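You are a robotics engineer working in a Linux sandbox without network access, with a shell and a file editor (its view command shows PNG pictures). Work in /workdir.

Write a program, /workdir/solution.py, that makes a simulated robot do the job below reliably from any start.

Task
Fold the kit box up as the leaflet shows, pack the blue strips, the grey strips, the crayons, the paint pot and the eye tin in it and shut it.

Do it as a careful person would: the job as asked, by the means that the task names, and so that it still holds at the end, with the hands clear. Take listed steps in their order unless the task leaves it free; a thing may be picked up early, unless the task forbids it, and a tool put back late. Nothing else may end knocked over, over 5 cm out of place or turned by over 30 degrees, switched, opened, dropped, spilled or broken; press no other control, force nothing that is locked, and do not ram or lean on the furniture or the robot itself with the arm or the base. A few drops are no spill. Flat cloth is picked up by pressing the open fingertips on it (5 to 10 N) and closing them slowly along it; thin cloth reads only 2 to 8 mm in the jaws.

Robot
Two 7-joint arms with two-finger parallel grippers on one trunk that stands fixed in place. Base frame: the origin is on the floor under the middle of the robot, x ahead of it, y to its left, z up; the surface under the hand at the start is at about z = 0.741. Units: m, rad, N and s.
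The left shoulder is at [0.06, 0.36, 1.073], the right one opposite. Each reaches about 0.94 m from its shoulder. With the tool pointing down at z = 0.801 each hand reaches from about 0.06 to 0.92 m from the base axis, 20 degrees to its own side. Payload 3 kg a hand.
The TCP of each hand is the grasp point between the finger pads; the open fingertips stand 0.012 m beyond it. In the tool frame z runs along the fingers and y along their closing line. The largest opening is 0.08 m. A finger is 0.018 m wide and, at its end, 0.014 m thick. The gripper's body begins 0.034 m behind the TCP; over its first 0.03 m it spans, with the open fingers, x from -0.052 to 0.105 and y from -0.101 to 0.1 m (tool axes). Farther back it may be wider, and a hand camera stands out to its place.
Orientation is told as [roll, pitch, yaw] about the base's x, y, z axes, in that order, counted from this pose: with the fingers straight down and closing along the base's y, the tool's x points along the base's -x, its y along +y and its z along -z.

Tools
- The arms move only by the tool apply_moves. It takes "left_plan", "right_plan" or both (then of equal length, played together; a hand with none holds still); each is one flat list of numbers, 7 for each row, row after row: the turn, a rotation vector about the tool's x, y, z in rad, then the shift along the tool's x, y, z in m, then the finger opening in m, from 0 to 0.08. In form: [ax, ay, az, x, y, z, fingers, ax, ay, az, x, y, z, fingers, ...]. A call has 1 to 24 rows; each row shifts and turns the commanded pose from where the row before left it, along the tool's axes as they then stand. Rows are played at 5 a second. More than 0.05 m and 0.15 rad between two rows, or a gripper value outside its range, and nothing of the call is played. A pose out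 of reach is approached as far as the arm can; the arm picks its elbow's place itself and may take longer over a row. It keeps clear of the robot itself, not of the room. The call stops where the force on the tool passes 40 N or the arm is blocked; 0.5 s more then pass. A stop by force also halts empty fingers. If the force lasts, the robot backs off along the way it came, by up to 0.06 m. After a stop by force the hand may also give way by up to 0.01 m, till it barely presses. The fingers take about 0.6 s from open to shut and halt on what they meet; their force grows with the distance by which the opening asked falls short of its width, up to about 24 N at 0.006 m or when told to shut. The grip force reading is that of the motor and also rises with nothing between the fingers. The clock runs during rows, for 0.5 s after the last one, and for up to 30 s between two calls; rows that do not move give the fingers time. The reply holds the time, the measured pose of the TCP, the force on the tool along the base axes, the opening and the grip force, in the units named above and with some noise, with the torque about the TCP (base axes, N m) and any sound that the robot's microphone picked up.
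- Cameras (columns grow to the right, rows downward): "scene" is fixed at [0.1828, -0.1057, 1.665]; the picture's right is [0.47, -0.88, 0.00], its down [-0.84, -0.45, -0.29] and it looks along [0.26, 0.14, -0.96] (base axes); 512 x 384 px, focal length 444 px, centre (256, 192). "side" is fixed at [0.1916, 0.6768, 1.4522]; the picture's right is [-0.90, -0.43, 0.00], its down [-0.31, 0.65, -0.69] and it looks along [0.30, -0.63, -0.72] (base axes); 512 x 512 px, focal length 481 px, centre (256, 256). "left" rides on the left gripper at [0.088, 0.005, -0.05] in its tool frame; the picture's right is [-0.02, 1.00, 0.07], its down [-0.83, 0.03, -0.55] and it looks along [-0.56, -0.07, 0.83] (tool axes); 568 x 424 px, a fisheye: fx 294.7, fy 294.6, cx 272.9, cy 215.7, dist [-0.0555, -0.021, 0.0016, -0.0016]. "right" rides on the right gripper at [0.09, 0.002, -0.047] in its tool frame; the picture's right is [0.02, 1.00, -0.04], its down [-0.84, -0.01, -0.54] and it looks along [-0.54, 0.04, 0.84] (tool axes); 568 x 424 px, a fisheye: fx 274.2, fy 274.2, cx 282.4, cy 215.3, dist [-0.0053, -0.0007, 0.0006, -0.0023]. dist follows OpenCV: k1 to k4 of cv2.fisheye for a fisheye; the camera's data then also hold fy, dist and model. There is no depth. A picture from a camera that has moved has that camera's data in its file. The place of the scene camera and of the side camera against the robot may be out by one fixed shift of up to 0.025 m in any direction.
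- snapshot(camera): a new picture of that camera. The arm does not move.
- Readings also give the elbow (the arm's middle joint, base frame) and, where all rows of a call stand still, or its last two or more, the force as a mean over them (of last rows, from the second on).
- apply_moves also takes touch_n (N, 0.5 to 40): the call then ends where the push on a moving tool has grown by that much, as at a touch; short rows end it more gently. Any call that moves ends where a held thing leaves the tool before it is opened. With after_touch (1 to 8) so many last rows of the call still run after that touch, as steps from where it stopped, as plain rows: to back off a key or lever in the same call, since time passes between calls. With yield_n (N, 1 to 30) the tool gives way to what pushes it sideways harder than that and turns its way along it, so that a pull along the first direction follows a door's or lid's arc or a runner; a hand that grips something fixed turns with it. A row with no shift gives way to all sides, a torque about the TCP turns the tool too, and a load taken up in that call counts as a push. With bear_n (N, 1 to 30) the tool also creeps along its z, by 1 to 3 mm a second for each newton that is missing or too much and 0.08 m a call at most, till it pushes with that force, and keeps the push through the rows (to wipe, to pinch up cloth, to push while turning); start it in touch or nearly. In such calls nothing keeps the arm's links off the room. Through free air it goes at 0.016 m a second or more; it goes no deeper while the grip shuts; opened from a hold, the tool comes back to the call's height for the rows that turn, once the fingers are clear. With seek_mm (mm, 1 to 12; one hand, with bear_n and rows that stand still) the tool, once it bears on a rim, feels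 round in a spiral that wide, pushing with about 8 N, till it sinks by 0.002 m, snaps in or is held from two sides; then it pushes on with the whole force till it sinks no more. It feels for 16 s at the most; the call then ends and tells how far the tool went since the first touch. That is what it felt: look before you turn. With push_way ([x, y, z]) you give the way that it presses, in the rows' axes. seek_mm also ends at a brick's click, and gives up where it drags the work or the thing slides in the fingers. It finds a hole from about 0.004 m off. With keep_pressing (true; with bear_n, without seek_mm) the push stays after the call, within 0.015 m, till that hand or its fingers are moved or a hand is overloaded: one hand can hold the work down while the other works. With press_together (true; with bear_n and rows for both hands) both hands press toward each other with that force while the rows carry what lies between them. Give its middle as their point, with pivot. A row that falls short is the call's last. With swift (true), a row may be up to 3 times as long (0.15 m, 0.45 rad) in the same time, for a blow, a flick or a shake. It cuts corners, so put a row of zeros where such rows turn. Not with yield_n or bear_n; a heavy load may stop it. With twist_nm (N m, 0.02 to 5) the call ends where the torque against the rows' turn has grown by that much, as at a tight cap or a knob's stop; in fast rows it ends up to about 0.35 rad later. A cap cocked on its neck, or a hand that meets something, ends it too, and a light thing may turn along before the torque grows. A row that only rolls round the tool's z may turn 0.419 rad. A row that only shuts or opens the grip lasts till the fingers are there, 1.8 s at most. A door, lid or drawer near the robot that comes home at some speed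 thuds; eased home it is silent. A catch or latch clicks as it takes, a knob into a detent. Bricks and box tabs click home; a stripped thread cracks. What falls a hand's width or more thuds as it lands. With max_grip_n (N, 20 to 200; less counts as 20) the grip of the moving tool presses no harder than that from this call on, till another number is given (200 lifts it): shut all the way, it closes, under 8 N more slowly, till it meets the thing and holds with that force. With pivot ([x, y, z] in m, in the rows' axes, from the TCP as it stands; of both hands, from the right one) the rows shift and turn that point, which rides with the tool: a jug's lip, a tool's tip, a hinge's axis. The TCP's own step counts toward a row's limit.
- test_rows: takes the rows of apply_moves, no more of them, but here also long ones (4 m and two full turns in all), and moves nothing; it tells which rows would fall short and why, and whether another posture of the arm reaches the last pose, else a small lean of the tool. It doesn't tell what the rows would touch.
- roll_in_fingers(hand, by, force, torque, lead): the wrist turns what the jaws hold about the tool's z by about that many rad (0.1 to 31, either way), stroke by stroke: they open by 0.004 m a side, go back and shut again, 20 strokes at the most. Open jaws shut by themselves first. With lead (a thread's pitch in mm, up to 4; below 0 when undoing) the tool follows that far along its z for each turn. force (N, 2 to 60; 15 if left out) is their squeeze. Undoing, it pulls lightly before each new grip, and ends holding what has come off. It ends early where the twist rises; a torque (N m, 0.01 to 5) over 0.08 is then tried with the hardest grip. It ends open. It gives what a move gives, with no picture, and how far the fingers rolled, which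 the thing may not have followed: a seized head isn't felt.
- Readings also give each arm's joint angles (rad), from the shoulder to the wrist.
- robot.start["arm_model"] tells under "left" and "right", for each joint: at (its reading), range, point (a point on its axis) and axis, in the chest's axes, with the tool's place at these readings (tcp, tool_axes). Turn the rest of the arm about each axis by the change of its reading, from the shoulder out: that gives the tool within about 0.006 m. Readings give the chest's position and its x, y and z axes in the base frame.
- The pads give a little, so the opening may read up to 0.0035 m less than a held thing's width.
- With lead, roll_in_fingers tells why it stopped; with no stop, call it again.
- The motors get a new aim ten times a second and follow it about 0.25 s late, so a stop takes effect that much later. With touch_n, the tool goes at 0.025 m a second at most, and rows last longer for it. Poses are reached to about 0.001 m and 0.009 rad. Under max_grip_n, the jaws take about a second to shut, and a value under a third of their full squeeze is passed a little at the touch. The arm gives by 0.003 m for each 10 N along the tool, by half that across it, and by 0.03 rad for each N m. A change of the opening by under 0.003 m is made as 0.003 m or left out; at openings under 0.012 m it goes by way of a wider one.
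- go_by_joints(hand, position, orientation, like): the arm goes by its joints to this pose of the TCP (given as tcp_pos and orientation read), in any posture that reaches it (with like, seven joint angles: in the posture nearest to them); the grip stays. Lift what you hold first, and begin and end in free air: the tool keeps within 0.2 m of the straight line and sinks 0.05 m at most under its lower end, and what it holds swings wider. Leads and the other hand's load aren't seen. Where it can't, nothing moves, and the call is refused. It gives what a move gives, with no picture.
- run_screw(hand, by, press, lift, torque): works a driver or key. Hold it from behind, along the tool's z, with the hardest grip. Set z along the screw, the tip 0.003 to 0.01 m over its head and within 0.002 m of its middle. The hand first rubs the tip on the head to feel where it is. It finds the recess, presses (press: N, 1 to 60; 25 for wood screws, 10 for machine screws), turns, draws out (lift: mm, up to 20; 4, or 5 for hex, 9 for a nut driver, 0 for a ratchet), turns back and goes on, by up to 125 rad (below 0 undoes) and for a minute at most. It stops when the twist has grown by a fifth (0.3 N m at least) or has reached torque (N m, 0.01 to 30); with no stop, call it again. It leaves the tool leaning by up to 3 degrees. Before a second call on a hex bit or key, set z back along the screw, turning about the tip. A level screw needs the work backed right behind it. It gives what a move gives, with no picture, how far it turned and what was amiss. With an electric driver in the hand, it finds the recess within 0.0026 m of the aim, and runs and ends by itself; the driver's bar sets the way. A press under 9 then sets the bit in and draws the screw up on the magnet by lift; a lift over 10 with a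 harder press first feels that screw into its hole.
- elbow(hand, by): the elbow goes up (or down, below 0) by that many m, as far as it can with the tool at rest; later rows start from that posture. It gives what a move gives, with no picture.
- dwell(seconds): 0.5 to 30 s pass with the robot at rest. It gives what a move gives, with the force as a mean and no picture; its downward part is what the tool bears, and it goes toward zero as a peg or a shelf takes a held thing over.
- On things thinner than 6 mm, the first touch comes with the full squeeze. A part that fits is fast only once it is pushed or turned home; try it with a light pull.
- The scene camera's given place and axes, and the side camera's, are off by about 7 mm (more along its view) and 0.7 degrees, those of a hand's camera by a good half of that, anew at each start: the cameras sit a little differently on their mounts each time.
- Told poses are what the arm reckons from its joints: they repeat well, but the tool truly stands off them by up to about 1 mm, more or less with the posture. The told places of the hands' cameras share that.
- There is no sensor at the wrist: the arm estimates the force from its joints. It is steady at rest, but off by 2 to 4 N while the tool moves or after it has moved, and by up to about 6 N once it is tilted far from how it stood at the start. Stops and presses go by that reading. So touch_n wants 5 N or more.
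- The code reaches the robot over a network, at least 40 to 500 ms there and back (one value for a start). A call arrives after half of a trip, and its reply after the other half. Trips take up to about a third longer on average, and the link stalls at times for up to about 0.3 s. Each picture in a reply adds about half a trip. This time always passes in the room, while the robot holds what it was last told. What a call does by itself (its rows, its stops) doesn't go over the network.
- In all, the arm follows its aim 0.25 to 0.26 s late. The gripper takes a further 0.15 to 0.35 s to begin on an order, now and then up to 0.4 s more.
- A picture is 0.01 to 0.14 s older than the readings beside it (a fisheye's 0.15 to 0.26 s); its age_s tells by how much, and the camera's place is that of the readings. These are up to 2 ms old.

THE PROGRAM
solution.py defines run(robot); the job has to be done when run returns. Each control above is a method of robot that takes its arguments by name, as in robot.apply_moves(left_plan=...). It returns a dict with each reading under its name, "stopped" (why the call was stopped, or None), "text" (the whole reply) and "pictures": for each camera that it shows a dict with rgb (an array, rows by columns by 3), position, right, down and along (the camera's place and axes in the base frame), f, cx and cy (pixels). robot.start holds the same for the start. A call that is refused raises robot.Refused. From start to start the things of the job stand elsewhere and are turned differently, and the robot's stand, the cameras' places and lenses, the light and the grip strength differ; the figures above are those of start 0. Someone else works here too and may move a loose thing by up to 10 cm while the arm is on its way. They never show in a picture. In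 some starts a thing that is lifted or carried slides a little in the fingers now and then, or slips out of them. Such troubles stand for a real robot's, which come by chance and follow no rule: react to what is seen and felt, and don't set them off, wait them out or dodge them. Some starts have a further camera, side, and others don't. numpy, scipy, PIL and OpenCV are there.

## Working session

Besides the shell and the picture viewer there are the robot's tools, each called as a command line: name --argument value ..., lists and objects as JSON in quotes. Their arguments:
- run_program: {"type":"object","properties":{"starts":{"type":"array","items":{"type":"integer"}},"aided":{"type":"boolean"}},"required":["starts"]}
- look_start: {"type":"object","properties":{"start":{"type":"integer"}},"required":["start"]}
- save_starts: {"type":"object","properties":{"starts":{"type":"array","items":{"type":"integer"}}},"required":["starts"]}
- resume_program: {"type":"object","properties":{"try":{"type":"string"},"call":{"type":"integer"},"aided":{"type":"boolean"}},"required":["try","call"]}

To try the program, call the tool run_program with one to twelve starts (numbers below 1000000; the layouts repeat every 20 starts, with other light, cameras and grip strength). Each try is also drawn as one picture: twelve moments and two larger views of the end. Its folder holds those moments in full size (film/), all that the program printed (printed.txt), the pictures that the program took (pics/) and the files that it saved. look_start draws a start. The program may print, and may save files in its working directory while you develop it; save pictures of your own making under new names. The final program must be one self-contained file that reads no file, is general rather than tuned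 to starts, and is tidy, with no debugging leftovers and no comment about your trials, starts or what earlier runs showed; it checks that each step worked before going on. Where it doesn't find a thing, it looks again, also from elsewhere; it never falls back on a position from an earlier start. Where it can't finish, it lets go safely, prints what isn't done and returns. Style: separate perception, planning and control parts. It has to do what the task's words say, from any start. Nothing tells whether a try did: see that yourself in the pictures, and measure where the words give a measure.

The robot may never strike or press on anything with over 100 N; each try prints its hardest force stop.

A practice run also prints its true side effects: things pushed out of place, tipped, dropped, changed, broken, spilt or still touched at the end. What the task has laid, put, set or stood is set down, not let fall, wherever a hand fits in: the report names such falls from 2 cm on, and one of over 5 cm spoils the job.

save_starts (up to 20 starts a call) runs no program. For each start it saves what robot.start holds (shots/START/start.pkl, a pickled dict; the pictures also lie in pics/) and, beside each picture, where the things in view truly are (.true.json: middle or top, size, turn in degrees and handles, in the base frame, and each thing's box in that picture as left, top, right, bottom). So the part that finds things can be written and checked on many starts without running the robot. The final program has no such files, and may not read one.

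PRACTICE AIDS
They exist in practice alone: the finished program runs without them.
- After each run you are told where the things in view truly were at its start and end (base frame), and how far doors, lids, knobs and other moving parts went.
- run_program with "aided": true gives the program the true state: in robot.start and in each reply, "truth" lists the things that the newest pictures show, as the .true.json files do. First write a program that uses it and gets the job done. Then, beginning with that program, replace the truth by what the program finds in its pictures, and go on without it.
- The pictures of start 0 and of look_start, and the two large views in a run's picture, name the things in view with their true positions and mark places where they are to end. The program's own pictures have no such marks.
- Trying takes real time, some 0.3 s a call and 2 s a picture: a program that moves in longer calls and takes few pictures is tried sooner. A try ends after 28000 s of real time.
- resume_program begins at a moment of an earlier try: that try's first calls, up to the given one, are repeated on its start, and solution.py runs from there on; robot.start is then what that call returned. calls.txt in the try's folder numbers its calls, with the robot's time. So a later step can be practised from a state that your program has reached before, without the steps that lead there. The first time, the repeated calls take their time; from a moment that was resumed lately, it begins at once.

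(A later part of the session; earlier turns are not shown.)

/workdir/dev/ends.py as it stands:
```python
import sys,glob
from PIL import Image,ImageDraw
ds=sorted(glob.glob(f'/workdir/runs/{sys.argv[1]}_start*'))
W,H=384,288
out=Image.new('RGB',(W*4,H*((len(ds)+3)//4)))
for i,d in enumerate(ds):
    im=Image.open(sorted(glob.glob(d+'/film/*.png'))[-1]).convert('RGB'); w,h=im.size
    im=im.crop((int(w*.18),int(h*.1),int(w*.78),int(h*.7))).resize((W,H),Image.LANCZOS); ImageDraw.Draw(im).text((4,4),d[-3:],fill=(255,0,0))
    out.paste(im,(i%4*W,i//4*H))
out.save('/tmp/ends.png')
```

View /tmp/ends.png

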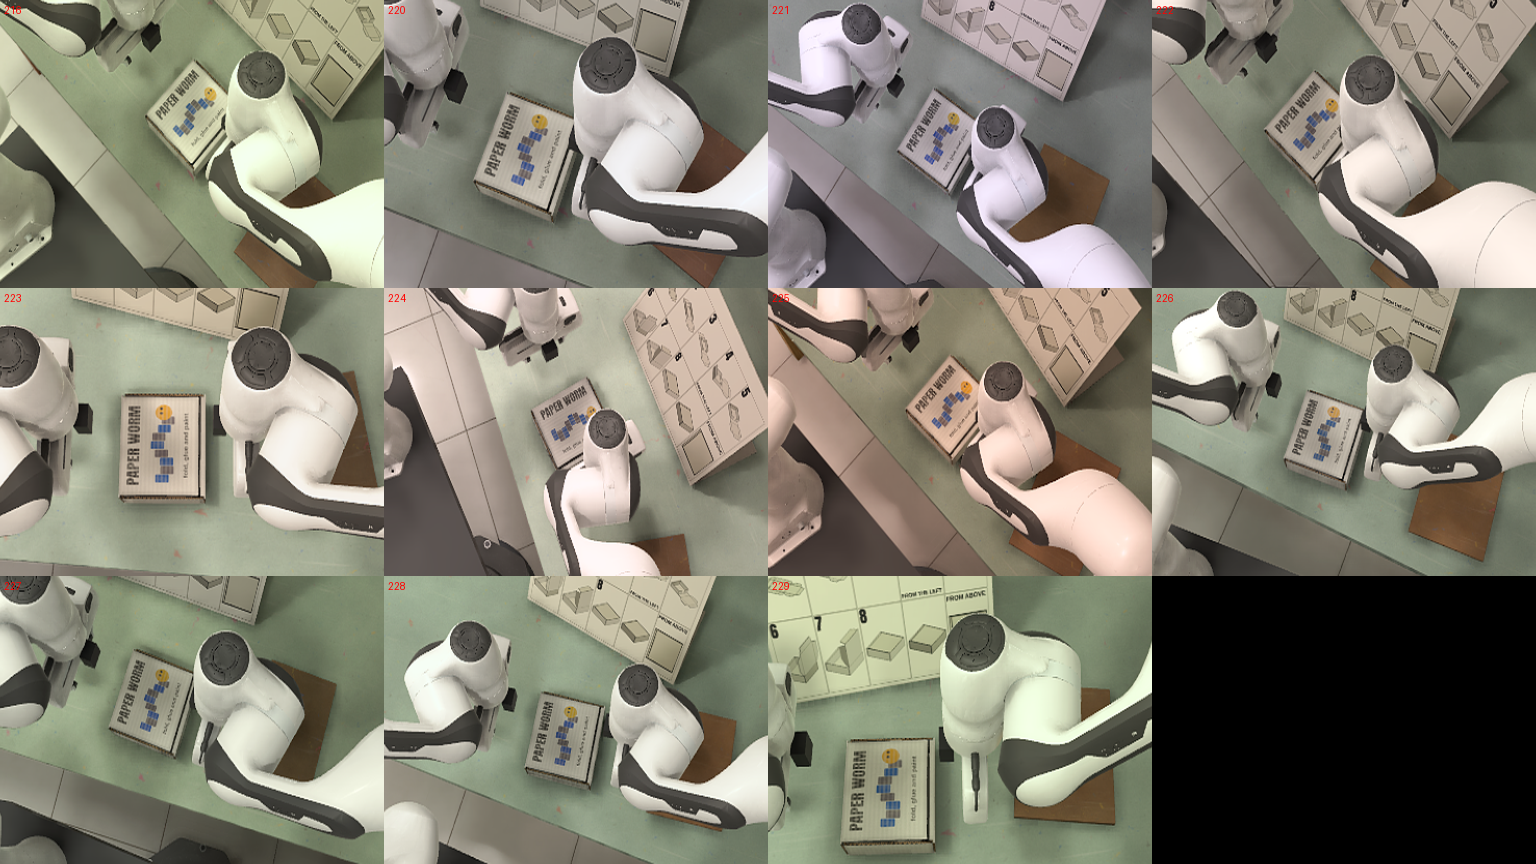

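run_program --starts '[230,231,232,233,234,235,236,237,238,239]'

```text
start 230: the program ran to its end; ended at 1420 s after 656 calls; force stops 0; side effects: none; picture: runs/086_start230/film.png
truly, at the start (base frame, m): kit box middle [0.49, 0.268, 0.733], turned 7.0 degrees; blue strips middle [0.528, -0.089, 0.749], turned -101.0 degrees; kit box inside top [0.49, 0.27, 0.734], turned 7.0 degrees; grey strips middle [0.582, -0.079, 0.749], turned -98.0 degrees; crayons middle [0.402, -0.04, 0.749], turned 81.0 degrees; paint pot middle [0.467, -0.005, 0.758], turned 5.0 degrees; eye tin middle [0.466, -0.082, 0.75], turned 67.0 degrees; kit box back wall middle [0.477, 0.368, 0.733], turned to -0.0 degrees (shut 90.0, open 0.0); box leaflet middle [0.741, 0.297, 0.864], turned -92.0 degrees; kit box right side middle [0.594, 0.282, 0.733], turned to 0.0 degrees (shut 90.0, open 0.0); packing board middle [0.491, -0.07, 0.735], turned -102.0 degrees; kit box right back ear middle [0.582, 0.381, 0.733], turned to 0.0 degrees (shut 90.0, open 0.0); kit box left side middle [0.386, 0.255, 0.733], turned to 0.0 degrees (shut 90.0, open 0.0); kit box front wall middle [0.503, 0.169, 0.733], turned to -0.0 degrees (shut 90.0, open 0.0); kit box left back ear middle [0.373, 0.354, 0.733], turned to 0.0 degrees (shut 90.0, open 0.0); kit box lid middle [0.465, 0.462, 0.733], turned to 0.0 degrees (shut 90.0, open 0.0)
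truly, at the end (base frame, m): kit box middle [0.445, 0.242, 0.733], turned -8.0 degrees; blue strips middle [0.395, 0.25, 0.743], turned -97.0 degrees; kit box inside top [0.445, 0.243, 0.734], turned -8.0 degrees; grey strips middle [0.449, 0.243, 0.743], turned -98.0 degrees; crayons middle [0.418, 0.225, 0.762], turned 172.0 degrees; paint pot middle [0.493, 0.255, 0.753], turned 68.0 degrees; eye tin middle [0.427, 0.277, 0.763], turned 39.0 degrees; kit box wall top middle [0.435, 0.169, 0.78], turned to 89.8 degrees (shut 90.0, open 0.0); kit box front wall middle [0.435, 0.166, 0.757], turned to 89.4 degrees (shut 90.0, open 0.0); kit box lid flap middle [0.436, 0.177, 0.763], turned to 87.6 degrees (shut 90.0, open 0.0); kit box inner wall middle [0.436, 0.173, 0.757], turned to 89.3 degrees (shut 90.0, open 0.0); kit box back wall middle [0.456, 0.319, 0.757], turned to 87.2 degrees (shut 90.0, open 0.0); kit box left front ear middle [0.383, 0.176, 0.757], turned to 89.6 degrees (shut 90.0, open 0.0); kit box right front ear middle [0.487, 0.162, 0.757], turned to 89.6 degrees (shut 90.0, open 0.0); kit box right back ear middle [0.51, 0.307, 0.757], turned to 89.4 degrees (shut 90.0, open 0.0); kit box left back ear middle [0.4, 0.322, 0.757], turned to 89.4 degrees (shut 90.0, open 0.0)
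truly, parts that move: kit box back wall turns from 90 (shut) to 0 (open) degrees: -0 at the start, -0.8 to 90.6 on the way, 87.2 at the end; kit box right side turns from 90 (shut) to 0 (open) degrees: 0 at the start, 0 to 146 on the way, 89.3 at the end; kit box right back ear turns from 90 (shut) to 0 (open) degrees: 0 at the start, -27.8 to 162.4 on the way, 89.4 at the end; kit box left side turns from 90 (shut) to 0 (open) degrees: 0 at the start, 0 to 144.6 on the way, 89.3 at the end; kit box front wall turns from 90 (shut) to 0 (open) degrees: -0 at the start, -0 to 90.6 on the way, 89.4 at the end; kit box left back ear turns from 90 (shut) to 0 (open) degrees: 0 at the start, -10.8 to 163.2 on the way, 89.4 at the end; kit box lid turns from 90 (shut) to 0 (open) degrees: 0 at the start, -2.2 to 91.8 on the way, 91.8 at the end; kit box left front ear turns from 90 (shut) to 0 (open) degrees: -0 at the start, -24 to 162.5 on the way, 89.6 at the end
fold the ears in: the box has moved
The box is folded, packed and shut.

start 231: the program ran to its end; ended at 1370 s after 628 calls; force stops 0; side effects: none; picture: runs/086_start231/film.png
truly, at the start (base frame, m): kit box middle [0.522, 0.119, 0.748], turned -11.0 degrees; blue strips middle [0.477, -0.178, 0.763], turned 111.0 degrees; kit box inside top [0.523, 0.12, 0.749], turned -11.0 degrees; grey strips middle [0.546, -0.16, 0.763], turned 87.0 degrees; crayons middle [0.347, -0.171, 0.763], turned 78.0 degrees; paint pot middle [0.415, -0.11, 0.773], turned 67.0 degrees; eye tin middle [0.415, -0.187, 0.766], turned 105.0 degrees; box leaflet middle [0.775, 0.121, 0.879], turned -102.0 degrees; kit box right side middle [0.626, 0.099, 0.748], turned to 0.0 degrees (shut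 90.0, open 0.0); kit box right back ear middle [0.644, 0.197, 0.748], turned to 0.0 degrees (shut 90.0, open 0.0); kit box back wall middle [0.541, 0.217, 0.748], turned to -0.0 degrees (shut 90.0, open 0.0); kit box right front ear middle [0.607, -0.001, 0.748], turned to -0.0 degrees (shut 90.0, open 0.0); kit box front wall middle [0.504, 0.02, 0.748], turned to -0.0 degrees (shut 90.0, open 0.0); packing board middle [0.444, -0.17, 0.751], turned -95.0 degrees; kit box wall top middle [0.499, -0.006, 0.748], turned to -0.0 degrees (shut 90.0, open 0.0); kit box left side middle [0.419, 0.138, 0.748], turned to 0.0 degrees (shut 90.0, open 0.0)
truly, at the end (base frame, m): kit box middle [0.46, 0.151, 0.748], turned 0.0 degrees; blue strips middle [0.409, 0.152, 0.758], turned 90.0 degrees; kit box inside top [0.46, 0.152, 0.749], turned 0.0 degrees; grey strips middle [0.461, 0.152, 0.758], turned 90.0 degrees; crayons middle [0.434, 0.129, 0.775], turned 180.0 degrees; paint pot middle [0.506, 0.169, 0.768], turned 137.0 degrees; eye tin middle [0.435, 0.18, 0.778], turned 84.0 degrees; kit box wall top middle [0.46, 0.077, 0.795], turned to 90.3 degrees (shut 90.0, open 0.0); kit box front wall middle [0.46, 0.074, 0.772], turned to 89.4 degrees (shut 90.0, open 0.0); kit box lid flap middle [0.46, 0.085, 0.779], turned to 87.9 degrees (shut 90.0, open 0.0); kit box inner wall middle [0.46, 0.081, 0.772], turned to 88.9 degrees (shut 90.0, open 0.0); kit box back wall middle [0.46, 0.228, 0.772], turned to 87.2 degrees (shut 90.0, open 0.0); kit box right front ear middle [0.512, 0.077, 0.772], turned to 89.6 degrees (shut 90.0, open 0.0); kit box left front ear middle [0.407, 0.077, 0.772], turned to 89.6 degrees (shut 90.0, open 0.0); kit box left back ear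 middle [0.405, 0.224, 0.772], turned to 89.4 degrees (shut 90.0, open 0.0); kit box right back ear middle [0.516, 0.224, 0.772], turned to 89.4 degrees (shut 90.0, open 0.0)
truly, parts that move: kit box right side turns from 90 (shut) to 0 (open) degrees: 0 at the start, 0 to 145.1 on the way, 89.3 at the end; kit box right back ear turns from 90 (shut) to 0 (open) degrees: 0 at the start, -25.3 to 162.7 on the way, 89.4 at the end; kit box back wall turns from 90 (shut) to 0 (open) degrees: -0 at the start, -0.5 to 90.6 on the way, 87.2 at the end; kit box right front ear turns from 90 (shut) to 0 (open) degrees: -0 at the start, -11.7 to 162 on the way, 89.6 at the end; kit box front wall turns from 90 (shut) to 0 (open) degrees: -0 at the start, -0 to 90.6 on the way, 89.4 at the end; kit box wall top turns from 90 (shut) to 0 (open) degrees: -0 at the start, -0 to 97.6 on the way, 90.3 at the end; kit box left side turns from 90 (shut) to 0 (open) degrees: 0 at the start, 0 to 145 on the way, 89.3 at the end; kit box right lid wing turns from 90 (shut) to 0 (open) degrees: 0 at the start, 0 to 160.2 on the way, 92.5 at the end
The box is folded, packed and shut.

start 232: the program ran to its end; ended at 1296 s after 621 calls; force stops 0; side effects: none; picture: runs/086_start232/film.png
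truly, at the start (base frame, m): kit box middle [0.501, 0.116, 0.74], turned -11.0 degrees; blue strips middle [0.527, -0.198, 0.755], turned 84.0 degrees; kit box inside top [0.501, 0.118, 0.741], turned -11.0 degrees; grey strips middle [0.594, -0.193, 0.755], turned -107.0 degrees; crayons middle [0.415, -0.164, 0.755], turned 79.0 degrees; paint pot middle [0.476, -0.14, 0.762], turned 115.0 degrees; eye tin middle [0.471, -0.215, 0.757], turned -175.0 degrees; box leaflet middle [0.789, 0.122, 0.871], turned -100.0 degrees; kit box right back ear middle [0.623, 0.193, 0.74], turned to 0.0 degrees (shut 90.0, open 0.0); kit box right side middle [0.604, 0.096, 0.74], turned to 0.0 degrees (shut 90.0, open 0.0); kit box back wall middle [0.52, 0.214, 0.74], turned to -0.0 degrees (shut 90.0, open 0.0); kit box right lid wing middle [0.633, 0.292, 0.74], turned to 0.0 degrees (shut 90.0, open 0.0); kit box right front ear middle [0.584, -0.005, 0.74], turned to -0.0 degrees (shut 90.0, open 0.0); packing board middle [0.505, -0.175, 0.742], turned -98.0 degrees; kit box lid middle [0.539, 0.308, 0.74], turned to 0.0 degrees (shut 90.0, open 0.0); kit box front wall middle [0.481, 0.018, 0.74], turned to -0.0 degrees (shut 90.0, open 0.0)
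truly, at the end (base frame, m): kit box middle [0.468, 0.141, 0.74], turned 0.0 degrees; blue strips middle [0.418, 0.143, 0.75], turned 90.0 degrees; kit box inside top [0.468, 0.143, 0.741], turned 0.0 degrees; grey strips middle [0.474, 0.143, 0.75], turned -90.0 degrees; crayons middle [0.444, 0.121, 0.768], turned 180.0 degrees; paint pot middle [0.515, 0.161, 0.757], turned -172.0 degrees; eye tin middle [0.446, 0.172, 0.77], turned 165.0 degrees; kit box wall top middle [0.468, 0.068, 0.787], turned to 90.2 degrees (shut 90.0, open 0.0); kit box front wall middle [0.468, 0.064, 0.763], turned to 89.4 degrees (shut 90.0, open 0.0); kit box lid flap middle [0.468, 0.076, 0.771], turned to 87.9 degrees (shut 90.0, open 0.0); kit box inner wall middle [0.468, 0.072, 0.763], turned to 88.9 degrees (shut 90.0, open 0.0); kit box back wall middle [0.468, 0.219, 0.763], turned to 87.2 degrees (shut 90.0, open 0.0); kit box right front ear middle [0.521, 0.068, 0.763], turned to 89.6 degrees (shut 90.0, open 0.0); kit box left front ear middle [0.415, 0.068, 0.763], turned to 89.6 degrees (shut 90.0, open 0.0); kit box right back ear middle [0.524, 0.215, 0.763], turned to 89.4 degrees (shut 90.0, open 0.0); kit box left back ear middle [0.413, 0.215, 0.763], turned to 89.4 degrees (shut 90.0, open 0.0)
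truly, parts that move: kit box right back ear turns from 90 (shut) to 0 (open) degrees: 0 at the start, -26.9 to 164.9 on the way, 89.4 at the end; kit box right side turns from 90 (shut) to 0 (open) degrees: 0 at the start, 0 to 145.7 on the way, 89.3 at the end; kit box back wall turns from 90 (shut) to 0 (open) degrees: -0 at the start, -0.4 to 90.6 on the way, 87.2 at the end; kit box right lid wing turns from 90 (shut) to 0 (open) degrees: 0 at the start, 0 to 161.9 on the way, 92.9 at the end; kit box right front ear turns from 90 (shut) to 0 (open) degrees: -0 at the start, -12.7 to 163 on the way, 89.6 at the end; kit box lid turns from 90 (shut) to 0 (open) degrees: 0 at the start, -1.7 to 91.5 on the way, 91.5 at the end; kit box front wall turns from 90 (shut) to 0 (open) degrees: -0 at the start, -0 to 90.7 on the way, 89.4 at the end; kit box lid flap turns from 90 (shut) to 0 (open) degrees: 0 at the start, 0 to 120.6 on the way, 87.9 at the end
The box is folded, packed and shut.

start 233: the program ran to its end; ended at 1395 s after 655 calls; force stops 0; side effects: none; picture: runs/086_start233/film.png
truly, at the start (base frame, m): kit box middle [0.513, 0.2, 0.746], turned 25.0 degrees; blue strips middle [0.601, -0.058, 0.763], turned 82.0 degrees; kit box inside top [0.512, 0.202, 0.748], turned 25.0 degrees; grey strips middle [0.552, -0.088, 0.763], turned 80.0 degrees; crayons middle [0.415, -0.123, 0.762], turned 84.0 degrees; paint pot middle [0.489, -0.033, 0.769], turned 51.0 degrees; eye tin middle [0.495, -0.118, 0.763], turned 66.0 degrees; kit box back wall middle [0.47, 0.291, 0.746], turned to -0.0 degrees (shut 90.0, open 0.0); kit box left back ear middle [0.376, 0.246, 0.746], turned to 0.0 degrees (shut 90.0,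 open 0.0); kit box right back ear middle [0.566, 0.335, 0.746], turned to 0.0 degrees (shut 90.0, open 0.0); kit box lid middle [0.43, 0.377, 0.746], turned to 0.0 degrees (shut 90.0, open 0.0); kit box left side middle [0.418, 0.156, 0.746], turned to 0.0 degrees (shut 90.0, open 0.0); kit box right side middle [0.608, 0.245, 0.746], turned to 0.0 degrees (shut 90.0, open 0.0); kit box left lid wing middle [0.343, 0.339, 0.746], turned to 0.0 degrees (shut 90.0, open 0.0); kit box right lid wing middle [0.515, 0.42, 0.746], turned to 0.0 degrees (shut 90.0, open 0.0); kit box front wall middle [0.555, 0.109, 0.746], turned to -0.0 degrees (shut 90.0, open 0.0)
truly, at the end (base frame, m): kit box middle [0.454, 0.211, 0.746], turned 2.0 degrees; blue strips middle [0.404, 0.211, 0.758], turned 91.0 degrees; kit box inside top [0.454, 0.213, 0.748], turned 2.0 degrees; grey strips middle [0.457, 0.213, 0.758], turned 91.0 degrees; crayons middle [0.434, 0.191, 0.776], turned -178.0 degrees; paint pot middle [0.498, 0.232, 0.764], turned 122.0 degrees; eye tin middle [0.428, 0.24, 0.777], turned 47.0 degrees; kit box wall top middle [0.456, 0.138, 0.794], turned to 90.1 degrees (shut 90.0, open 0.0); kit box front wall middle [0.456, 0.134, 0.77], turned to 89.4 degrees (shut 90.0, open 0.0); kit box lid flap middle [0.456, 0.146, 0.777], turned to 87.8 degrees (shut 90.0, open 0.0); kit box inner wall middle [0.456, 0.142, 0.77], turned to 89.0 degrees (shut 90.0, open 0.0); kit box back wall middle [0.452, 0.289, 0.77], turned to 87.2 degrees (shut 90.0, open 0.0); kit box right front ear middle [0.508, 0.139, 0.77], turned to 89.6 degrees (shut 90.0, open 0.0); kit box left front ear middle [0.403, 0.136, 0.77], turned to 89.6 degrees (shut 90.0, open 0.0); kit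 box left back ear middle [0.396, 0.283, 0.77], turned to 89.4 degrees (shut 90.0, open 0.0); kit box right back ear middle [0.507, 0.286, 0.77], turned to 89.4 degrees (shut 90.0, open 0.0)
truly, parts that move: kit box back wall turns from 90 (shut) to 0 (open) degrees: -0 at the start, -1.2 to 90.6 on the way, 87.2 at the end; kit box left back ear turns from 90 (shut) to 0 (open) degrees: 0 at the start, -12.8 to 164.9 on the way, 89.4 at the end; kit box right back ear turns from 90 (shut) to 0 (open) degrees: 0 at the start, -25.6 to 163.2 on the way, 89.4 at the end; kit box lid turns from 90 (shut) to 0 (open) degrees: 0 at the start, -2.8 to 91.6 on the way, 91.5 at the end; kit box left side turns from 90 (shut) to 0 (open) degrees: 0 at the start, 0 to 145.7 on the way, 89.3 at the end; kit box right side turns from 90 (shut) to 0 (open) degrees: 0 at the start, 0 to 145.2 on the way, 89.3 at the end; kit box left lid wing turns from 90 (shut) to 0 (open) degrees: 0 at the start, 0 to 161.8 on the way, 92.7 at the end; kit box right lid wing turns from 90 (shut) to 0 (open) degrees: 0 at the start, 0 to 160.8 on the way, 92.3 at the end
pack the grey strips: it has moved
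The box is folded, packed and shut.

start 234: the program ran to its end; ended at 1391 s after 629 calls; force stops 1, the hardest at 40 N; side effects: none; picture: runs/086_start234/film.png
truly, at the start (base frame, m): kit box middle [0.513, 0.161, 0.747], turned -6.0 degrees; blue strips middle [0.559, -0.136, 0.763], turned 94.0 degrees; kit box inside top [0.513, 0.162, 0.748], turned -6.0 degrees; grey strips middle [0.502, -0.151, 0.763], turned 97.0 degrees; crayons middle [0.37, -0.206, 0.762], turned -72.0 degrees; paint pot middle [0.413, -0.164, 0.772], turned -22.0 degrees; eye tin middle [0.454, -0.202, 0.765], turned -120.0 degrees; kit box front wall middle [0.503, 0.061, 0.747], turned to -0.0 degrees (shut 90.0, open 0.0); kit box right side middle [0.618, 0.15, 0.747], turned to 0.0 degrees (shut 90.0, open 0.0); kit box wall top middle [0.5, 0.034, 0.747], turned to -0.0 degrees (shut 90.0, open 0.0); kit box right front ear middle [0.607, 0.048, 0.747], turned to -0.0 degrees (shut 90.0, open 0.0); kit box back wall middle [0.524, 0.26, 0.747], turned to -0.0 degrees (shut 90.0, open 0.0); kit box left side middle [0.409, 0.172, 0.747], turned to 0.0 degrees (shut 90.0, open 0.0); kit box inner wall middle [0.497, 0.008, 0.747], turned to 0.0 degrees (shut 90.0, open 0.0); kit box right back ear middle [0.628, 0.249, 0.747], turned to 0.0 degrees (shut 90.0, open 0.0); kit box left front ear middle [0.398, 0.07, 0.747], turned to -0.0 degrees (shut 90.0, open 0.0)
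truly, at the end (base frame, m): kit box middle [0.468, 0.166, 0.747], turned 0.0 degrees; blue strips middle [0.419, 0.166, 0.758], turned 90.0 degrees; kit box inside top [0.468, 0.168, 0.748], turned 0.0 degrees; grey strips middle [0.473, 0.167, 0.758], turned 90.0 degrees; crayons middle [0.445, 0.146, 0.776], turned 0.0 degrees; paint pot middle [0.515, 0.19, 0.767], turned 47.0 degrees; eye tin middle [0.445, 0.197, 0.778], turned -140.0 degrees; kit box wall top middle [0.469, 0.093, 0.794], turned to 90.9 degrees (shut 90.0, open 0.0); kit box front wall middle [0.469, 0.089, 0.771], turned to 89.4 degrees (shut 90.0, open 0.0); kit box lid flap middle [0.468, 0.101, 0.778], turned to 87.8 degrees (shut 90.0, open 0.0); kit box inner wall middle [0.469, 0.096, 0.771], turned to 88.2 degrees (shut 90.0, open 0.0); kit box back wall middle [0.468, 0.244, 0.771], turned to 87.2 degrees (shut 90.0, open 0.0); kit box right front ear middle [0.521, 0.093, 0.771], turned to 89.6 degrees (shut 90.0, open 0.0); kit box left front ear middle [0.416, 0.093, 0.771], turned to 89.6 degrees (shut 90.0, open 0.0); kit box right back ear middle [0.523, 0.24, 0.771], turned to 89.4 degrees (shut 90.0, open 0.0); kit box left back ear middle [0.413, 0.239, 0.771], turned to 89.4 degrees (shut 90.0, open 0.0)
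truly, parts that move: kit box front wall turns from 90 (shut) to 0 (open) degrees: -0 at the start, -0 to 90.6 on the way, 89.4 at the end; kit box right side turns from 90 (shut) to 0 (open) degrees: 0 at the start, 0 to 145.2 on the way, 89.4 at the end; kit box wall top turns from 90 (shut) to 0 (open) degrees: -0 at the start, -0 to 97.6 on the way, 90.9 at the end; kit box right front ear turns from 90 (shut) to 0 (open) degrees: -0 at the start, -11.8 to 162.2 on the way, 89.6 at the end; kit box back wall turns from 90 (shut) to 0 (open) degrees: -0 at the start, -1.7 to 90.6 on the way, 87.2 at the end; kit box left side turns from 90 (shut) to 0 (open) degrees: 0 at the start, 0 to 145.4 on the way, 89.4 at the end; kit box inner wall turns from 90 (shut) to 0 (open) degrees: 0 at the start, 0 to 106.4 on the way, 88.2 at the end; kit box right back ear turns from 90 (shut) to 0 (open) degrees: 0 at the start, -25.5 to 163 on the way, 89.4 at the end
fold the ears in: the box has moved
The box is folded, packed and shut.

start 235: the program ran to its end; ended at 1323 s after 642 calls; force stops 0; side effects: none; picture: runs/086_start235/film.png
truly, at the start (base frame, m): kit box middle [0.577, 0.155, 0.738], turned 14.0 degrees; blue strips middle [0.602, -0.141, 0.754], turned -99.0 degrees; kit box inside top [0.576, 0.157, 0.74], turned 14.0 degrees; grey strips middle [0.666, -0.134, 0.754], turned -80.0 degrees; crayons middle [0.482, -0.14, 0.753], turned 93.0 degrees; paint pot middle [0.54, -0.11, 0.761], turned 63.0 degrees; eye tin middle [0.545, -0.176, 0.755], turned 141.0 degrees; packing board middle [0.575, -0.13, 0.741], turned -84.0 degrees; kit box left side middle [0.475, 0.13, 0.738], turned to 0.0 degrees (shut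 90.0, open 0.0); kit box front wall middle [0.601, 0.058, 0.738], turned to -0.0 degrees (shut 90.0, open 0.0); kit box back wall middle [0.553, 0.253, 0.738], turned to -0.0 degrees (shut 90.0, open 0.0); kit box right side middle [0.679, 0.181, 0.738], turned to 0.0 degrees (shut 90.0, open 0.0); kit box wall top middle [0.607, 0.032, 0.738], turned to -0.0 degrees (shut 90.0, open 0.0); kit box left front ear middle [0.5, 0.031, 0.738], turned to -0.0 degrees (shut 90.0, open 0.0); kit box left back ear middle [0.451, 0.227, 0.738], turned to 0.0 degrees (shut 90.0, open 0.0); kit box inner wall middle [0.614, 0.006, 0.738], turned to 0.0 degrees (shut 90.0, open 0.0)
truly, at the end (base frame, m): kit box middle [0.483, 0.181, 0.738], turned 0.0 degrees; blue strips middle [0.433, 0.184, 0.749], turned -90.0 degrees; kit box inside top [0.483, 0.183, 0.74], turned 0.0 degrees; grey strips middle [0.488, 0.184, 0.749], turned -90.0 degrees; crayons middle [0.464, 0.162, 0.767], turned 180.0 degrees; paint pot middle [0.532, 0.201, 0.756], turned 134.0 degrees; eye tin middle [0.459, 0.211, 0.768], turned 121.0 degrees; kit box wall top middle [0.483, 0.108, 0.785], turned to 90.3 degrees (shut 90.0, open 0.0); kit box front wall middle [0.483, 0.104, 0.762], turned to 89.4 degrees (shut 90.0, open 0.0); kit box lid flap middle [0.483, 0.116, 0.768], turned to 87.4 degrees (shut 90.0, open 0.0); kit box inner wall middle [0.483, 0.111, 0.762], turned to 88.9 degrees (shut 90.0, open 0.0); kit box back wall middle [0.483, 0.259, 0.762], turned to 87.3 degrees (shut 90.0, open 0.0); kit box right front ear middle [0.536, 0.108, 0.762], turned to 89.6 degrees (shut 90.0, open 0.0); kit box left front ear middle [0.43, 0.108, 0.762], turned to 89.6 degrees (shut 90.0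, open 0.0); kit box right back ear middle [0.538, 0.255, 0.762], turned to 89.4 degrees (shut 90.0, open 0.0); kit box left back ear middle [0.428, 0.255, 0.762], turned to 89.4 degrees (shut 90.0, open 0.0)
truly, parts that move: kit box left side turns from 90 (shut) to 0 (open) degrees: 0 at the start, 0 to 145.2 on the way, 89.3 at the end; kit box front wall turns from 90 (shut) to 0 (open) degrees: -0 at the start, -0 to 90.6 on the way, 89.4 at the end; kit box back wall turns from 90 (shut) to 0 (open) degrees: -0 at the start, -1.7 to 90.6 on the way, 87.3 at the end; kit box right side turns from 90 (shut) to 0 (open) degrees: 0 at the start, 0 to 145 on the way, 89.3 at the end; kit box wall top turns from 90 (shut) to 0 (open) degrees: -0 at the start, -0 to 97.8 on the way, 90.3 at the end; kit box left front ear turns from 90 (shut) to 0 (open) degrees: -0 at the start, -25.7 to 162.3 on the way, 89.6 at the end; kit box left back ear turns from 90 (shut) to 0 (open) degrees: 0 at the start, -12 to 164.1 on the way, 89.4 at the end; kit box inner wall turns from 90 (shut) to 0 (open) degrees: 0 at the start, 0 to 106.8 on the way, 88.9 at the end
The box is folded, packed and shut.

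start 236: the program ran to its end; ended at 1494 s after 662 calls; force stops 0; side effects: none; picture: runs/086_start236/film.png
truly, at the start (base frame, m): kit box middle [0.501, 0.221, 0.736], turned 27.0 degrees; blue strips middle [0.534, -0.116, 0.751], turned 106.0 degrees; kit box inside top [0.5, 0.222, 0.738], turned 27.0 degrees; grey strips middle [0.484, -0.13, 0.751], turned -84.0 degrees; crayons middle [0.355, -0.136, 0.752], turned 90.0 degrees; paint pot middle [0.418, -0.068, 0.759], turned 173.0 degrees; eye tin middle [0.412, -0.158, 0.752], turned -180.0 degrees; kit box front wall middle [0.546, 0.131, 0.736], turned to -0.0 degrees (shut 90.0, open 0.0); kit box wall top middle [0.558, 0.107, 0.736], turned to -0.0 degrees (shut 90.0, open 0.0); box leaflet middle [0.778, 0.164, 0.867], turned -91.0 degrees; kit box inner wall middle [0.569, 0.083, 0.736], turned to 0.0 degrees (shut 90.0, open 0.0); kit box right front ear middle [0.64, 0.176, 0.736], turned to -0.0 degrees (shut 90.0, open 0.0); kit box right side middle [0.595, 0.268, 0.736], turned to 0.0 degrees (shut 90.0, open 0.0); kit box left front ear middle [0.453, 0.082, 0.736], turned to -0.0 degrees (shut 90.0, open 0.0); kit box left side middle [0.407, 0.174, 0.736], turned to 0.0 degrees (shut 90.0, open 0.0); kit box back wall middle [0.456, 0.311, 0.736], turned to -0.0 degrees (shut 90.0, open 0.0)
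truly, at the end (base frame, m): kit box middle [0.454, 0.191, 0.736], turned 0.0 degrees; blue strips middle [0.406, 0.192, 0.746], turned 90.0 degrees; kit box inside top [0.454, 0.193, 0.738], turned 0.0 degrees; grey strips middle [0.46, 0.193, 0.746], turned -90.0 degrees; crayons middle [0.43, 0.17, 0.764], turned -180.0 degrees; paint pot middle [0.501, 0.21, 0.754], turned -116.0 degrees; eye tin middle [0.432, 0.221, 0.765], turned 160.0 degrees; kit box wall top middle [0.454, 0.117, 0.783], turned to 90.5 degrees (shut 90.0, open 0.0); kit box front wall middle [0.454, 0.114, 0.76], turned to 89.4 degrees (shut 90.0, open 0.0); kit box lid flap middle [0.454, 0.126, 0.768], turned to 88.1 degrees (shut 90.0, open 0.0); kit box inner wall middle [0.454, 0.121, 0.76], turned to 88.7 degrees (shut 90.0, open 0.0); kit box back wall middle [0.454, 0.269, 0.76], turned to 87.2 degrees (shut 90.0, open 0.0); kit box right front ear middle [0.506, 0.118, 0.76], turned to 89.6 degrees (shut 90.0, open 0.0); kit box left front ear middle [0.402, 0.118, 0.76], turned to 89.6 degrees (shut 90.0, open 0.0); kit box right back ear middle [0.509, 0.265, 0.76], turned to 89.4 degrees (shut 90.0, open 0.0); kit box left back ear middle [0.399, 0.264, 0.759], turned to 89.4 degrees (shut 90.0, open 0.0)
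truly, parts that move: kit box front wall turns from 90 (shut) to 0 (open) degrees: -0 at the start, -0 to 90.6 on the way, 89.4 at the end; kit box wall top turns from 90 (shut) to 0 (open) degrees: -0 at the start, -0 to 97.8 on the way, 90.5 at the end; kit box inner wall turns from 90 (shut) to 0 (open) degrees: 0 at the start, 0 to 107.6 on the way, 88.7 at the end; kit box right front ear turns from 90 (shut) to 0 (open) degrees: -0 at the start, -11.6 to 162.9 on the way, 89.6 at the end; kit box right side turns from 90 (shut) to 0 (open) degrees: 0 at the start, 0 to 145.2 on the way, 89.3 at the end; kit box left front ear turns from 90 (shut) to 0 (open) degrees: -0 at the start, -49.1 to 162.3 on the way, 89.6 at the end; kit box left side turns from 90 (shut) to 0 (open) degrees: 0 at the start, 0 to 151.7 on the way, 90.2 at the end; kit box back wall turns from 90 (shut) to 0 (open) degrees: -0 at the start, -1.6 to 90.6 on the way, 87.2 at the end
The box is folded, packed and shut.

start 237: the program ran to its end; ended at 1454 s after 629 calls; force stops 1, the hardest at 40 N; side effects: none; picture: runs/086_start237/film.png
truly, at the start (base frame, m): kit box middle [0.482, 0.195, 0.748], turned -1.0 degrees; blue strips middle [0.55, -0.159, 0.763], turned -67.0 degrees; kit box inside top [0.482, 0.197, 0.749], turned -1.0 degrees; grey strips middle [0.629, -0.147, 0.763], turned 81.0 degrees; crayons middle [0.421, -0.092, 0.763], turned 56.0 degrees; paint pot middle [0.504, -0.073, 0.77], turned 164.0 degrees; eye tin middle [0.459, -0.163, 0.766], turned -179.0 degrees; box leaflet middle [0.784, 0.208, 0.879], turned -79.0 degrees; kit box right side middle [0.587, 0.193, 0.748], turned to 0.0 degrees (shut 90.0, open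 0.0); kit box right back ear middle [0.589, 0.293, 0.748], turned to 0.0 degrees (shut 90.0, open 0.0); kit box right front ear middle [0.585, 0.091, 0.748], turned to -0.0 degrees (shut 90.0, open 0.0); kit box back wall middle [0.484, 0.296, 0.748], turned to -0.0 degrees (shut 90.0, open 0.0); kit box right lid wing middle [0.581, 0.392, 0.748], turned to 0.0 degrees (shut 90.0, open 0.0); kit box front wall middle [0.48, 0.095, 0.748], turned to -0.0 degrees (shut 90.0, open 0.0); kit box wall top middle [0.48, 0.068, 0.748], turned to -0.0 degrees (shut 90.0, open 0.0); kit box lid middle [0.486, 0.391, 0.748], turned to 0.0 degrees (shut 90.0, open 0.0)
truly, at the end (base frame, m): kit box middle [0.453, 0.206, 0.748], turned 0.0 degrees; blue strips middle [0.404, 0.211, 0.759], turned -90.0 degrees; kit box inside top [0.453, 0.208, 0.749], turned 0.0 degrees; grey strips middle [0.458, 0.208, 0.759], turned 89.0 degrees; crayons middle [0.426, 0.185, 0.776], turned 180.0 degrees; paint pot middle [0.499, 0.226, 0.765], turned -126.0 degrees; eye tin middle [0.431, 0.237, 0.779], turned 161.0 degrees; kit box wall top middle [0.453, 0.133, 0.795], turned to 90.4 degrees (shut 90.0, open 0.0); kit box front wall middle [0.453, 0.13, 0.772], turned to 89.4 degrees (shut 90.0, open 0.0); kit box lid flap middle [0.453, 0.141, 0.779], turned to 87.9 degrees (shut 90.0, open 0.0); kit box inner wall middle [0.453, 0.137, 0.772], turned to 88.8 degrees (shut 90.0, open 0.0); kit box back wall middle [0.454, 0.284, 0.772], turned to 87.2 degrees (shut 90.0, open 0.0); kit box right front ear middle [0.506, 0.133, 0.772], turned to 89.6 degrees (shut 90.0, open 0.0); kit box left front ear middle [0.4, 0.133, 0.772], turned to 89.6 degrees (shut 90.0, open 0.0); kit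 box right back ear middle [0.509, 0.279, 0.772], turned to 89.4 degrees (shut 90.0, open 0.0); kit box left back ear middle [0.399, 0.28, 0.772], turned to 89.4 degrees (shut 90.0, open 0.0)
truly, parts that move: kit box right side turns from 90 (shut) to 0 (open) degrees: 0 at the start, 0 to 145.4 on the way, 89.3 at the end; kit box right back ear turns from 90 (shut) to 0 (open) degrees: 0 at the start, -26 to 162.4 on the way, 89.4 at the end; kit box right front ear turns from 90 (shut) to 0 (open) degrees: -0 at the start, -12.1 to 166.1 on the way, 89.6 at the end; kit box back wall turns from 90 (shut) to 0 (open) degrees: -0 at the start, -0.8 to 90.6 on the way, 87.2 at the end; kit box right lid wing turns from 90 (shut) to 0 (open) degrees: 0 at the start, 0 to 161.8 on the way, 93.5 at the end; kit box front wall turns from 90 (shut) to 0 (open) degrees: -0 at the start, -0 to 90.6 on the way, 89.4 at the end; kit box wall top turns from 90 (shut) to 0 (open) degrees: -0 at the start, -0 to 97.8 on the way, 90.4 at the end; kit box lid turns from 90 (shut) to 0 (open) degrees: 0 at the start, -2.1 to 91.5 on the way, 91.5 at the end
The box is folded, packed and shut.

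start 238: the program ran to its end; ended at 1512 s after 645 calls; force stops 0; side effects: none; picture: runs/086_start238/film.png
truly, at the start (base frame, m): kit box middle [0.461, 0.216, 0.749], turned 13.0 degrees; blue strips middle [0.5, -0.119, 0.765], turned 101.0 degrees; kit box inside top [0.46, 0.218, 0.751], turned 13.0 degrees; grey strips middle [0.549, -0.069, 0.765], turned 111.0 degrees; crayons middle [0.372, -0.12, 0.765], turned 88.0 degrees; paint pot middle [0.43, -0.09, 0.772], turned -47.0 degrees; eye tin middle [0.454, -0.166, 0.766], turned -179.0 degrees; packing board middle [0.468, -0.106, 0.752], turned -74.0 degrees; kit box right side middle [0.563, 0.24, 0.749], turned to 0.0 degrees (shut 90.0, open 0.0); box leaflet middle [0.757, 0.283, 0.88], turned -93.0 degrees; kit box right back ear middle [0.541, 0.337, 0.749], turned to 0.0 degrees (shut 90.0, open 0.0); kit box right front ear middle [0.586, 0.14, 0.749], turned to -0.0 degrees (shut 90.0, open 0.0); kit box back wall middle [0.438, 0.314, 0.749], turned to -0.0 degrees (shut 90.0, open 0.0); kit box front wall middle [0.483, 0.119, 0.749], turned to -0.0 degrees (shut 90.0, open 0.0); kit box wall top middle [0.489, 0.092, 0.749], turned to -0.0 degrees (shut 90.0, open 0.0); kit box inner wall middle [0.495, 0.067, 0.749], turned to 0.0 degrees (shut 90.0, open 0.0)
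truly, at the end (base frame, m): kit box middle [0.454, 0.217, 0.749], turned 2.0 degrees; blue strips middle [0.405, 0.217, 0.76], turned 92.0 degrees; kit box inside top [0.454, 0.219, 0.751], turned 2.0 degrees; grey strips middle [0.46, 0.221, 0.76], turned 92.0 degrees; crayons middle [0.428, 0.193, 0.779], turned -178.0 degrees; paint pot middle [0.501, 0.238, 0.767], turned 24.0 degrees; eye tin middle [0.431, 0.245, 0.78], turned 160.0 degrees; kit box wall top middle [0.456, 0.143, 0.796], turned to 90.1 degrees (shut 90.0, open 0.0); kit box front wall middle [0.456, 0.14, 0.773], turned to 89.4 degrees (shut 90.0, open 0.0); kit box lid flap middle [0.456, 0.152, 0.779], turned to 87.6 degrees (shut 90.0, open 0.0); kit box inner wall middle [0.456, 0.147, 0.773], turned to 89.1 degrees (shut 90.0, open 0.0); kit box back wall middle [0.452, 0.295, 0.773], turned to 87.2 degrees (shut 90.0, open 0.0); kit box right front ear middle [0.509, 0.145, 0.773], turned to 89.6 degrees (shut 90.0, open 0.0); kit box left front ear middle [0.403, 0.142, 0.773], turned to 89.6 degrees (shut 90.0, open 0.0); kit box left back ear middle [0.397, 0.289, 0.773], turned to 89.4 degrees (shut 90.0, open 0.0); kit box right back ear middle [0.507, 0.292, 0.773], turned to 89.4 degrees (shut 90.0, open 0.0)
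truly, parts that move: kit box right side turns from 90 (shut) to 0 (open) degrees: 0 at the start, 0 to 144.7 on the way, 89.3 at the end; kit box right back ear turns from 90 (shut) to 0 (open) degrees: 0 at the start, -24.1 to 164.9 on the way, 89.4 at the end; kit box right front ear turns from 90 (shut) to 0 (open) degrees: -0 at the start, -10.8 to 164.2 on the way, 89.6 at the end; kit box back wall turns from 90 (shut) to 0 (open) degrees: -0 at the start, -0.6 to 90.6 on the way, 87.2 at the end; kit box front wall turns from 90 (shut) to 0 (open) degrees: -0 at the start, -0 to 90.7 on the way, 89.4 at the end; kit box wall top turns from 90 (shut) to 0 (open) degrees: -0 at the start, -0 to 97.8 on the way, 90.1 at the end; kit box inner wall turns from 90 (shut) to 0 (open) degrees: 0 at the start, 0 to 109.1 on the way, 89.1 at the end; kit box left side turns from 90 (shut) to 0 (open) degrees: 0 at the start, 0 to 144.5 on the way, 89.3 at the end
pack the eye tin: it has moved
The box is folded, packed and shut.

start 239: the program ran to its end; ended at 1374 s after 640 calls; force stops 0; side effects: none; picture: runs/086_start239/film.png
truly, at the start (base frame, m): kit box middle [0.498, 0.215, 0.749], turned 34.0 degrees; blue strips middle [0.603, -0.098, 0.766], turned 97.0 degrees; kit box inside top [0.497, 0.216, 0.75], turned 34.0 degrees; grey strips middle [0.554, -0.1, 0.766], turned 89.0 degrees; crayons middle [0.432, -0.121, 0.765], turned 83.0 degrees; paint pot middle [0.489, -0.059, 0.775], turned -169.0 degrees; eye tin middle [0.487, -0.17, 0.767], turned -83.0 degrees; kit box front wall middle [0.555, 0.132, 0.749], turned to -0.0 degrees (shut 90.0, open 0.0); kit box wall top middle [0.57, 0.11, 0.749], turned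 to -0.0 degrees (shut 90.0, open 0.0); kit box right side middle [0.585, 0.274, 0.749], turned to 0.0 degrees (shut 90.0, open 0.0); kit box right front ear middle [0.643, 0.189, 0.749], turned to -0.0 degrees (shut 90.0, open 0.0); kit box inner wall middle [0.585, 0.088, 0.749], turned to 0.0 degrees (shut 90.0, open 0.0); kit box left side middle [0.411, 0.156, 0.749], turned to 0.0 degrees (shut 90.0, open 0.0); box leaflet middle [0.779, 0.24, 0.88], turned -72.0 degrees; kit box left front ear middle [0.469, 0.071, 0.749], turned to -0.0 degrees (shut 90.0, open 0.0); packing board middle [0.521, -0.118, 0.752], turned -94.0 degrees
truly, at the end (base frame, m): kit box middle [0.453, 0.201, 0.749], turned 0.0 degrees; blue strips middle [0.402, 0.202, 0.76], turned 91.0 degrees; kit box inside top [0.453, 0.203, 0.75], turned 0.0 degrees; grey strips middle [0.455, 0.203, 0.76], turned 90.0 degrees; crayons middle [0.43, 0.18, 0.779], turned -179.0 degrees; paint pot middle [0.499, 0.222, 0.769], turned -99.0 degrees; eye tin middle [0.428, 0.232, 0.78], turned -102.0 degrees; kit box wall top middle [0.453, 0.128, 0.796], turned to 89.9 degrees (shut 90.0, open 0.0); kit box front wall middle [0.453, 0.125, 0.773], turned to 89.4 degrees (shut 90.0, open 0.0); kit box lid flap middle [0.453, 0.136, 0.78], turned to 87.9 degrees (shut 90.0, open 0.0); kit box inner wall middle [0.453, 0.132, 0.773], turned to 89.3 degrees (shut 90.0, open 0.0); kit box back wall middle [0.453, 0.279, 0.773], turned to 87.2 degrees (shut 90.0, open 0.0); kit box right front ear middle [0.506, 0.128, 0.773], turned to 89.6 degrees (shut 90.0, open 0.0); kit box left front ear middle [0.4, 0.128, 0.773], turned to 89.6 degrees (shut 90.0, open 0.0); kit box right back ear middle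 [0.508, 0.275, 0.773], turned to 89.4 degrees (shut 90.0, open 0.0); kit box left back ear middle [0.397, 0.275, 0.773], turned to 89.4 degrees (shut 90.0, open 0.0)
truly, parts that move: kit box front wall turns from 90 (shut) to 0 (open) degrees: -0 at the start, -0 to 90.7 on the way, 89.4 at the end; kit box wall top turns from 90 (shut) to 0 (open) degrees: -0 at the start, -0 to 97.8 on the way, 89.9 at the end; kit box right side turns from 90 (shut) to 0 (open) degrees: 0 at the start, 0 to 145.1 on the way, 89.3 at the end; kit box right front ear turns from 90 (shut) to 0 (open) degrees: -0 at the start, -11.5 to 164 on the way, 89.6 at the end; kit box inner wall turns from 90 (shut) to 0 (open) degrees: 0 at the start, 0 to 108.9 on the way, 89.3 at the end; kit box left side turns from 90 (shut) to 0 (open) degrees: 0 at the start, 0 to 145.3 on the way, 89.3 at the end; kit box left front ear turns from 90 (shut) to 0 (open) degrees: -0 at the start, -26 to 163 on the way, 89.6 at the end; kit box back wall turns from 90 (shut) to 0 (open) degrees: -0 at the start, -0.3 to 90.6 on the way, 87.2 at the end
The box is folded, packed and shut.
```

```bash
cd /workdir; python3 dev/ends.py 086; cat src_085/[0-9]_*.py | cmp - solution.py && echo "solution.py = tested build"; grep -n -i "open(\|truth\|pickle\|debug\|trial\|start [0-9]" solution.py; grep -n "^import\|^from" solution.py; ls runs/086_start236/pics | tail -4
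```

```text
solution.py = tested build
1793:def lid_open(job):
6:from collections import namedtuple
7:from dataclasses import dataclass, field, replace
8:from functools import partial
10:import cv2
11:import numpy as np
12:from scipy import ndimage, optimize
13:from scipy.spatial import KDTree
14:from scipy.spatial.transform import Rotation
721_left.json
721_left.png
722_right.json
722_right.png
```

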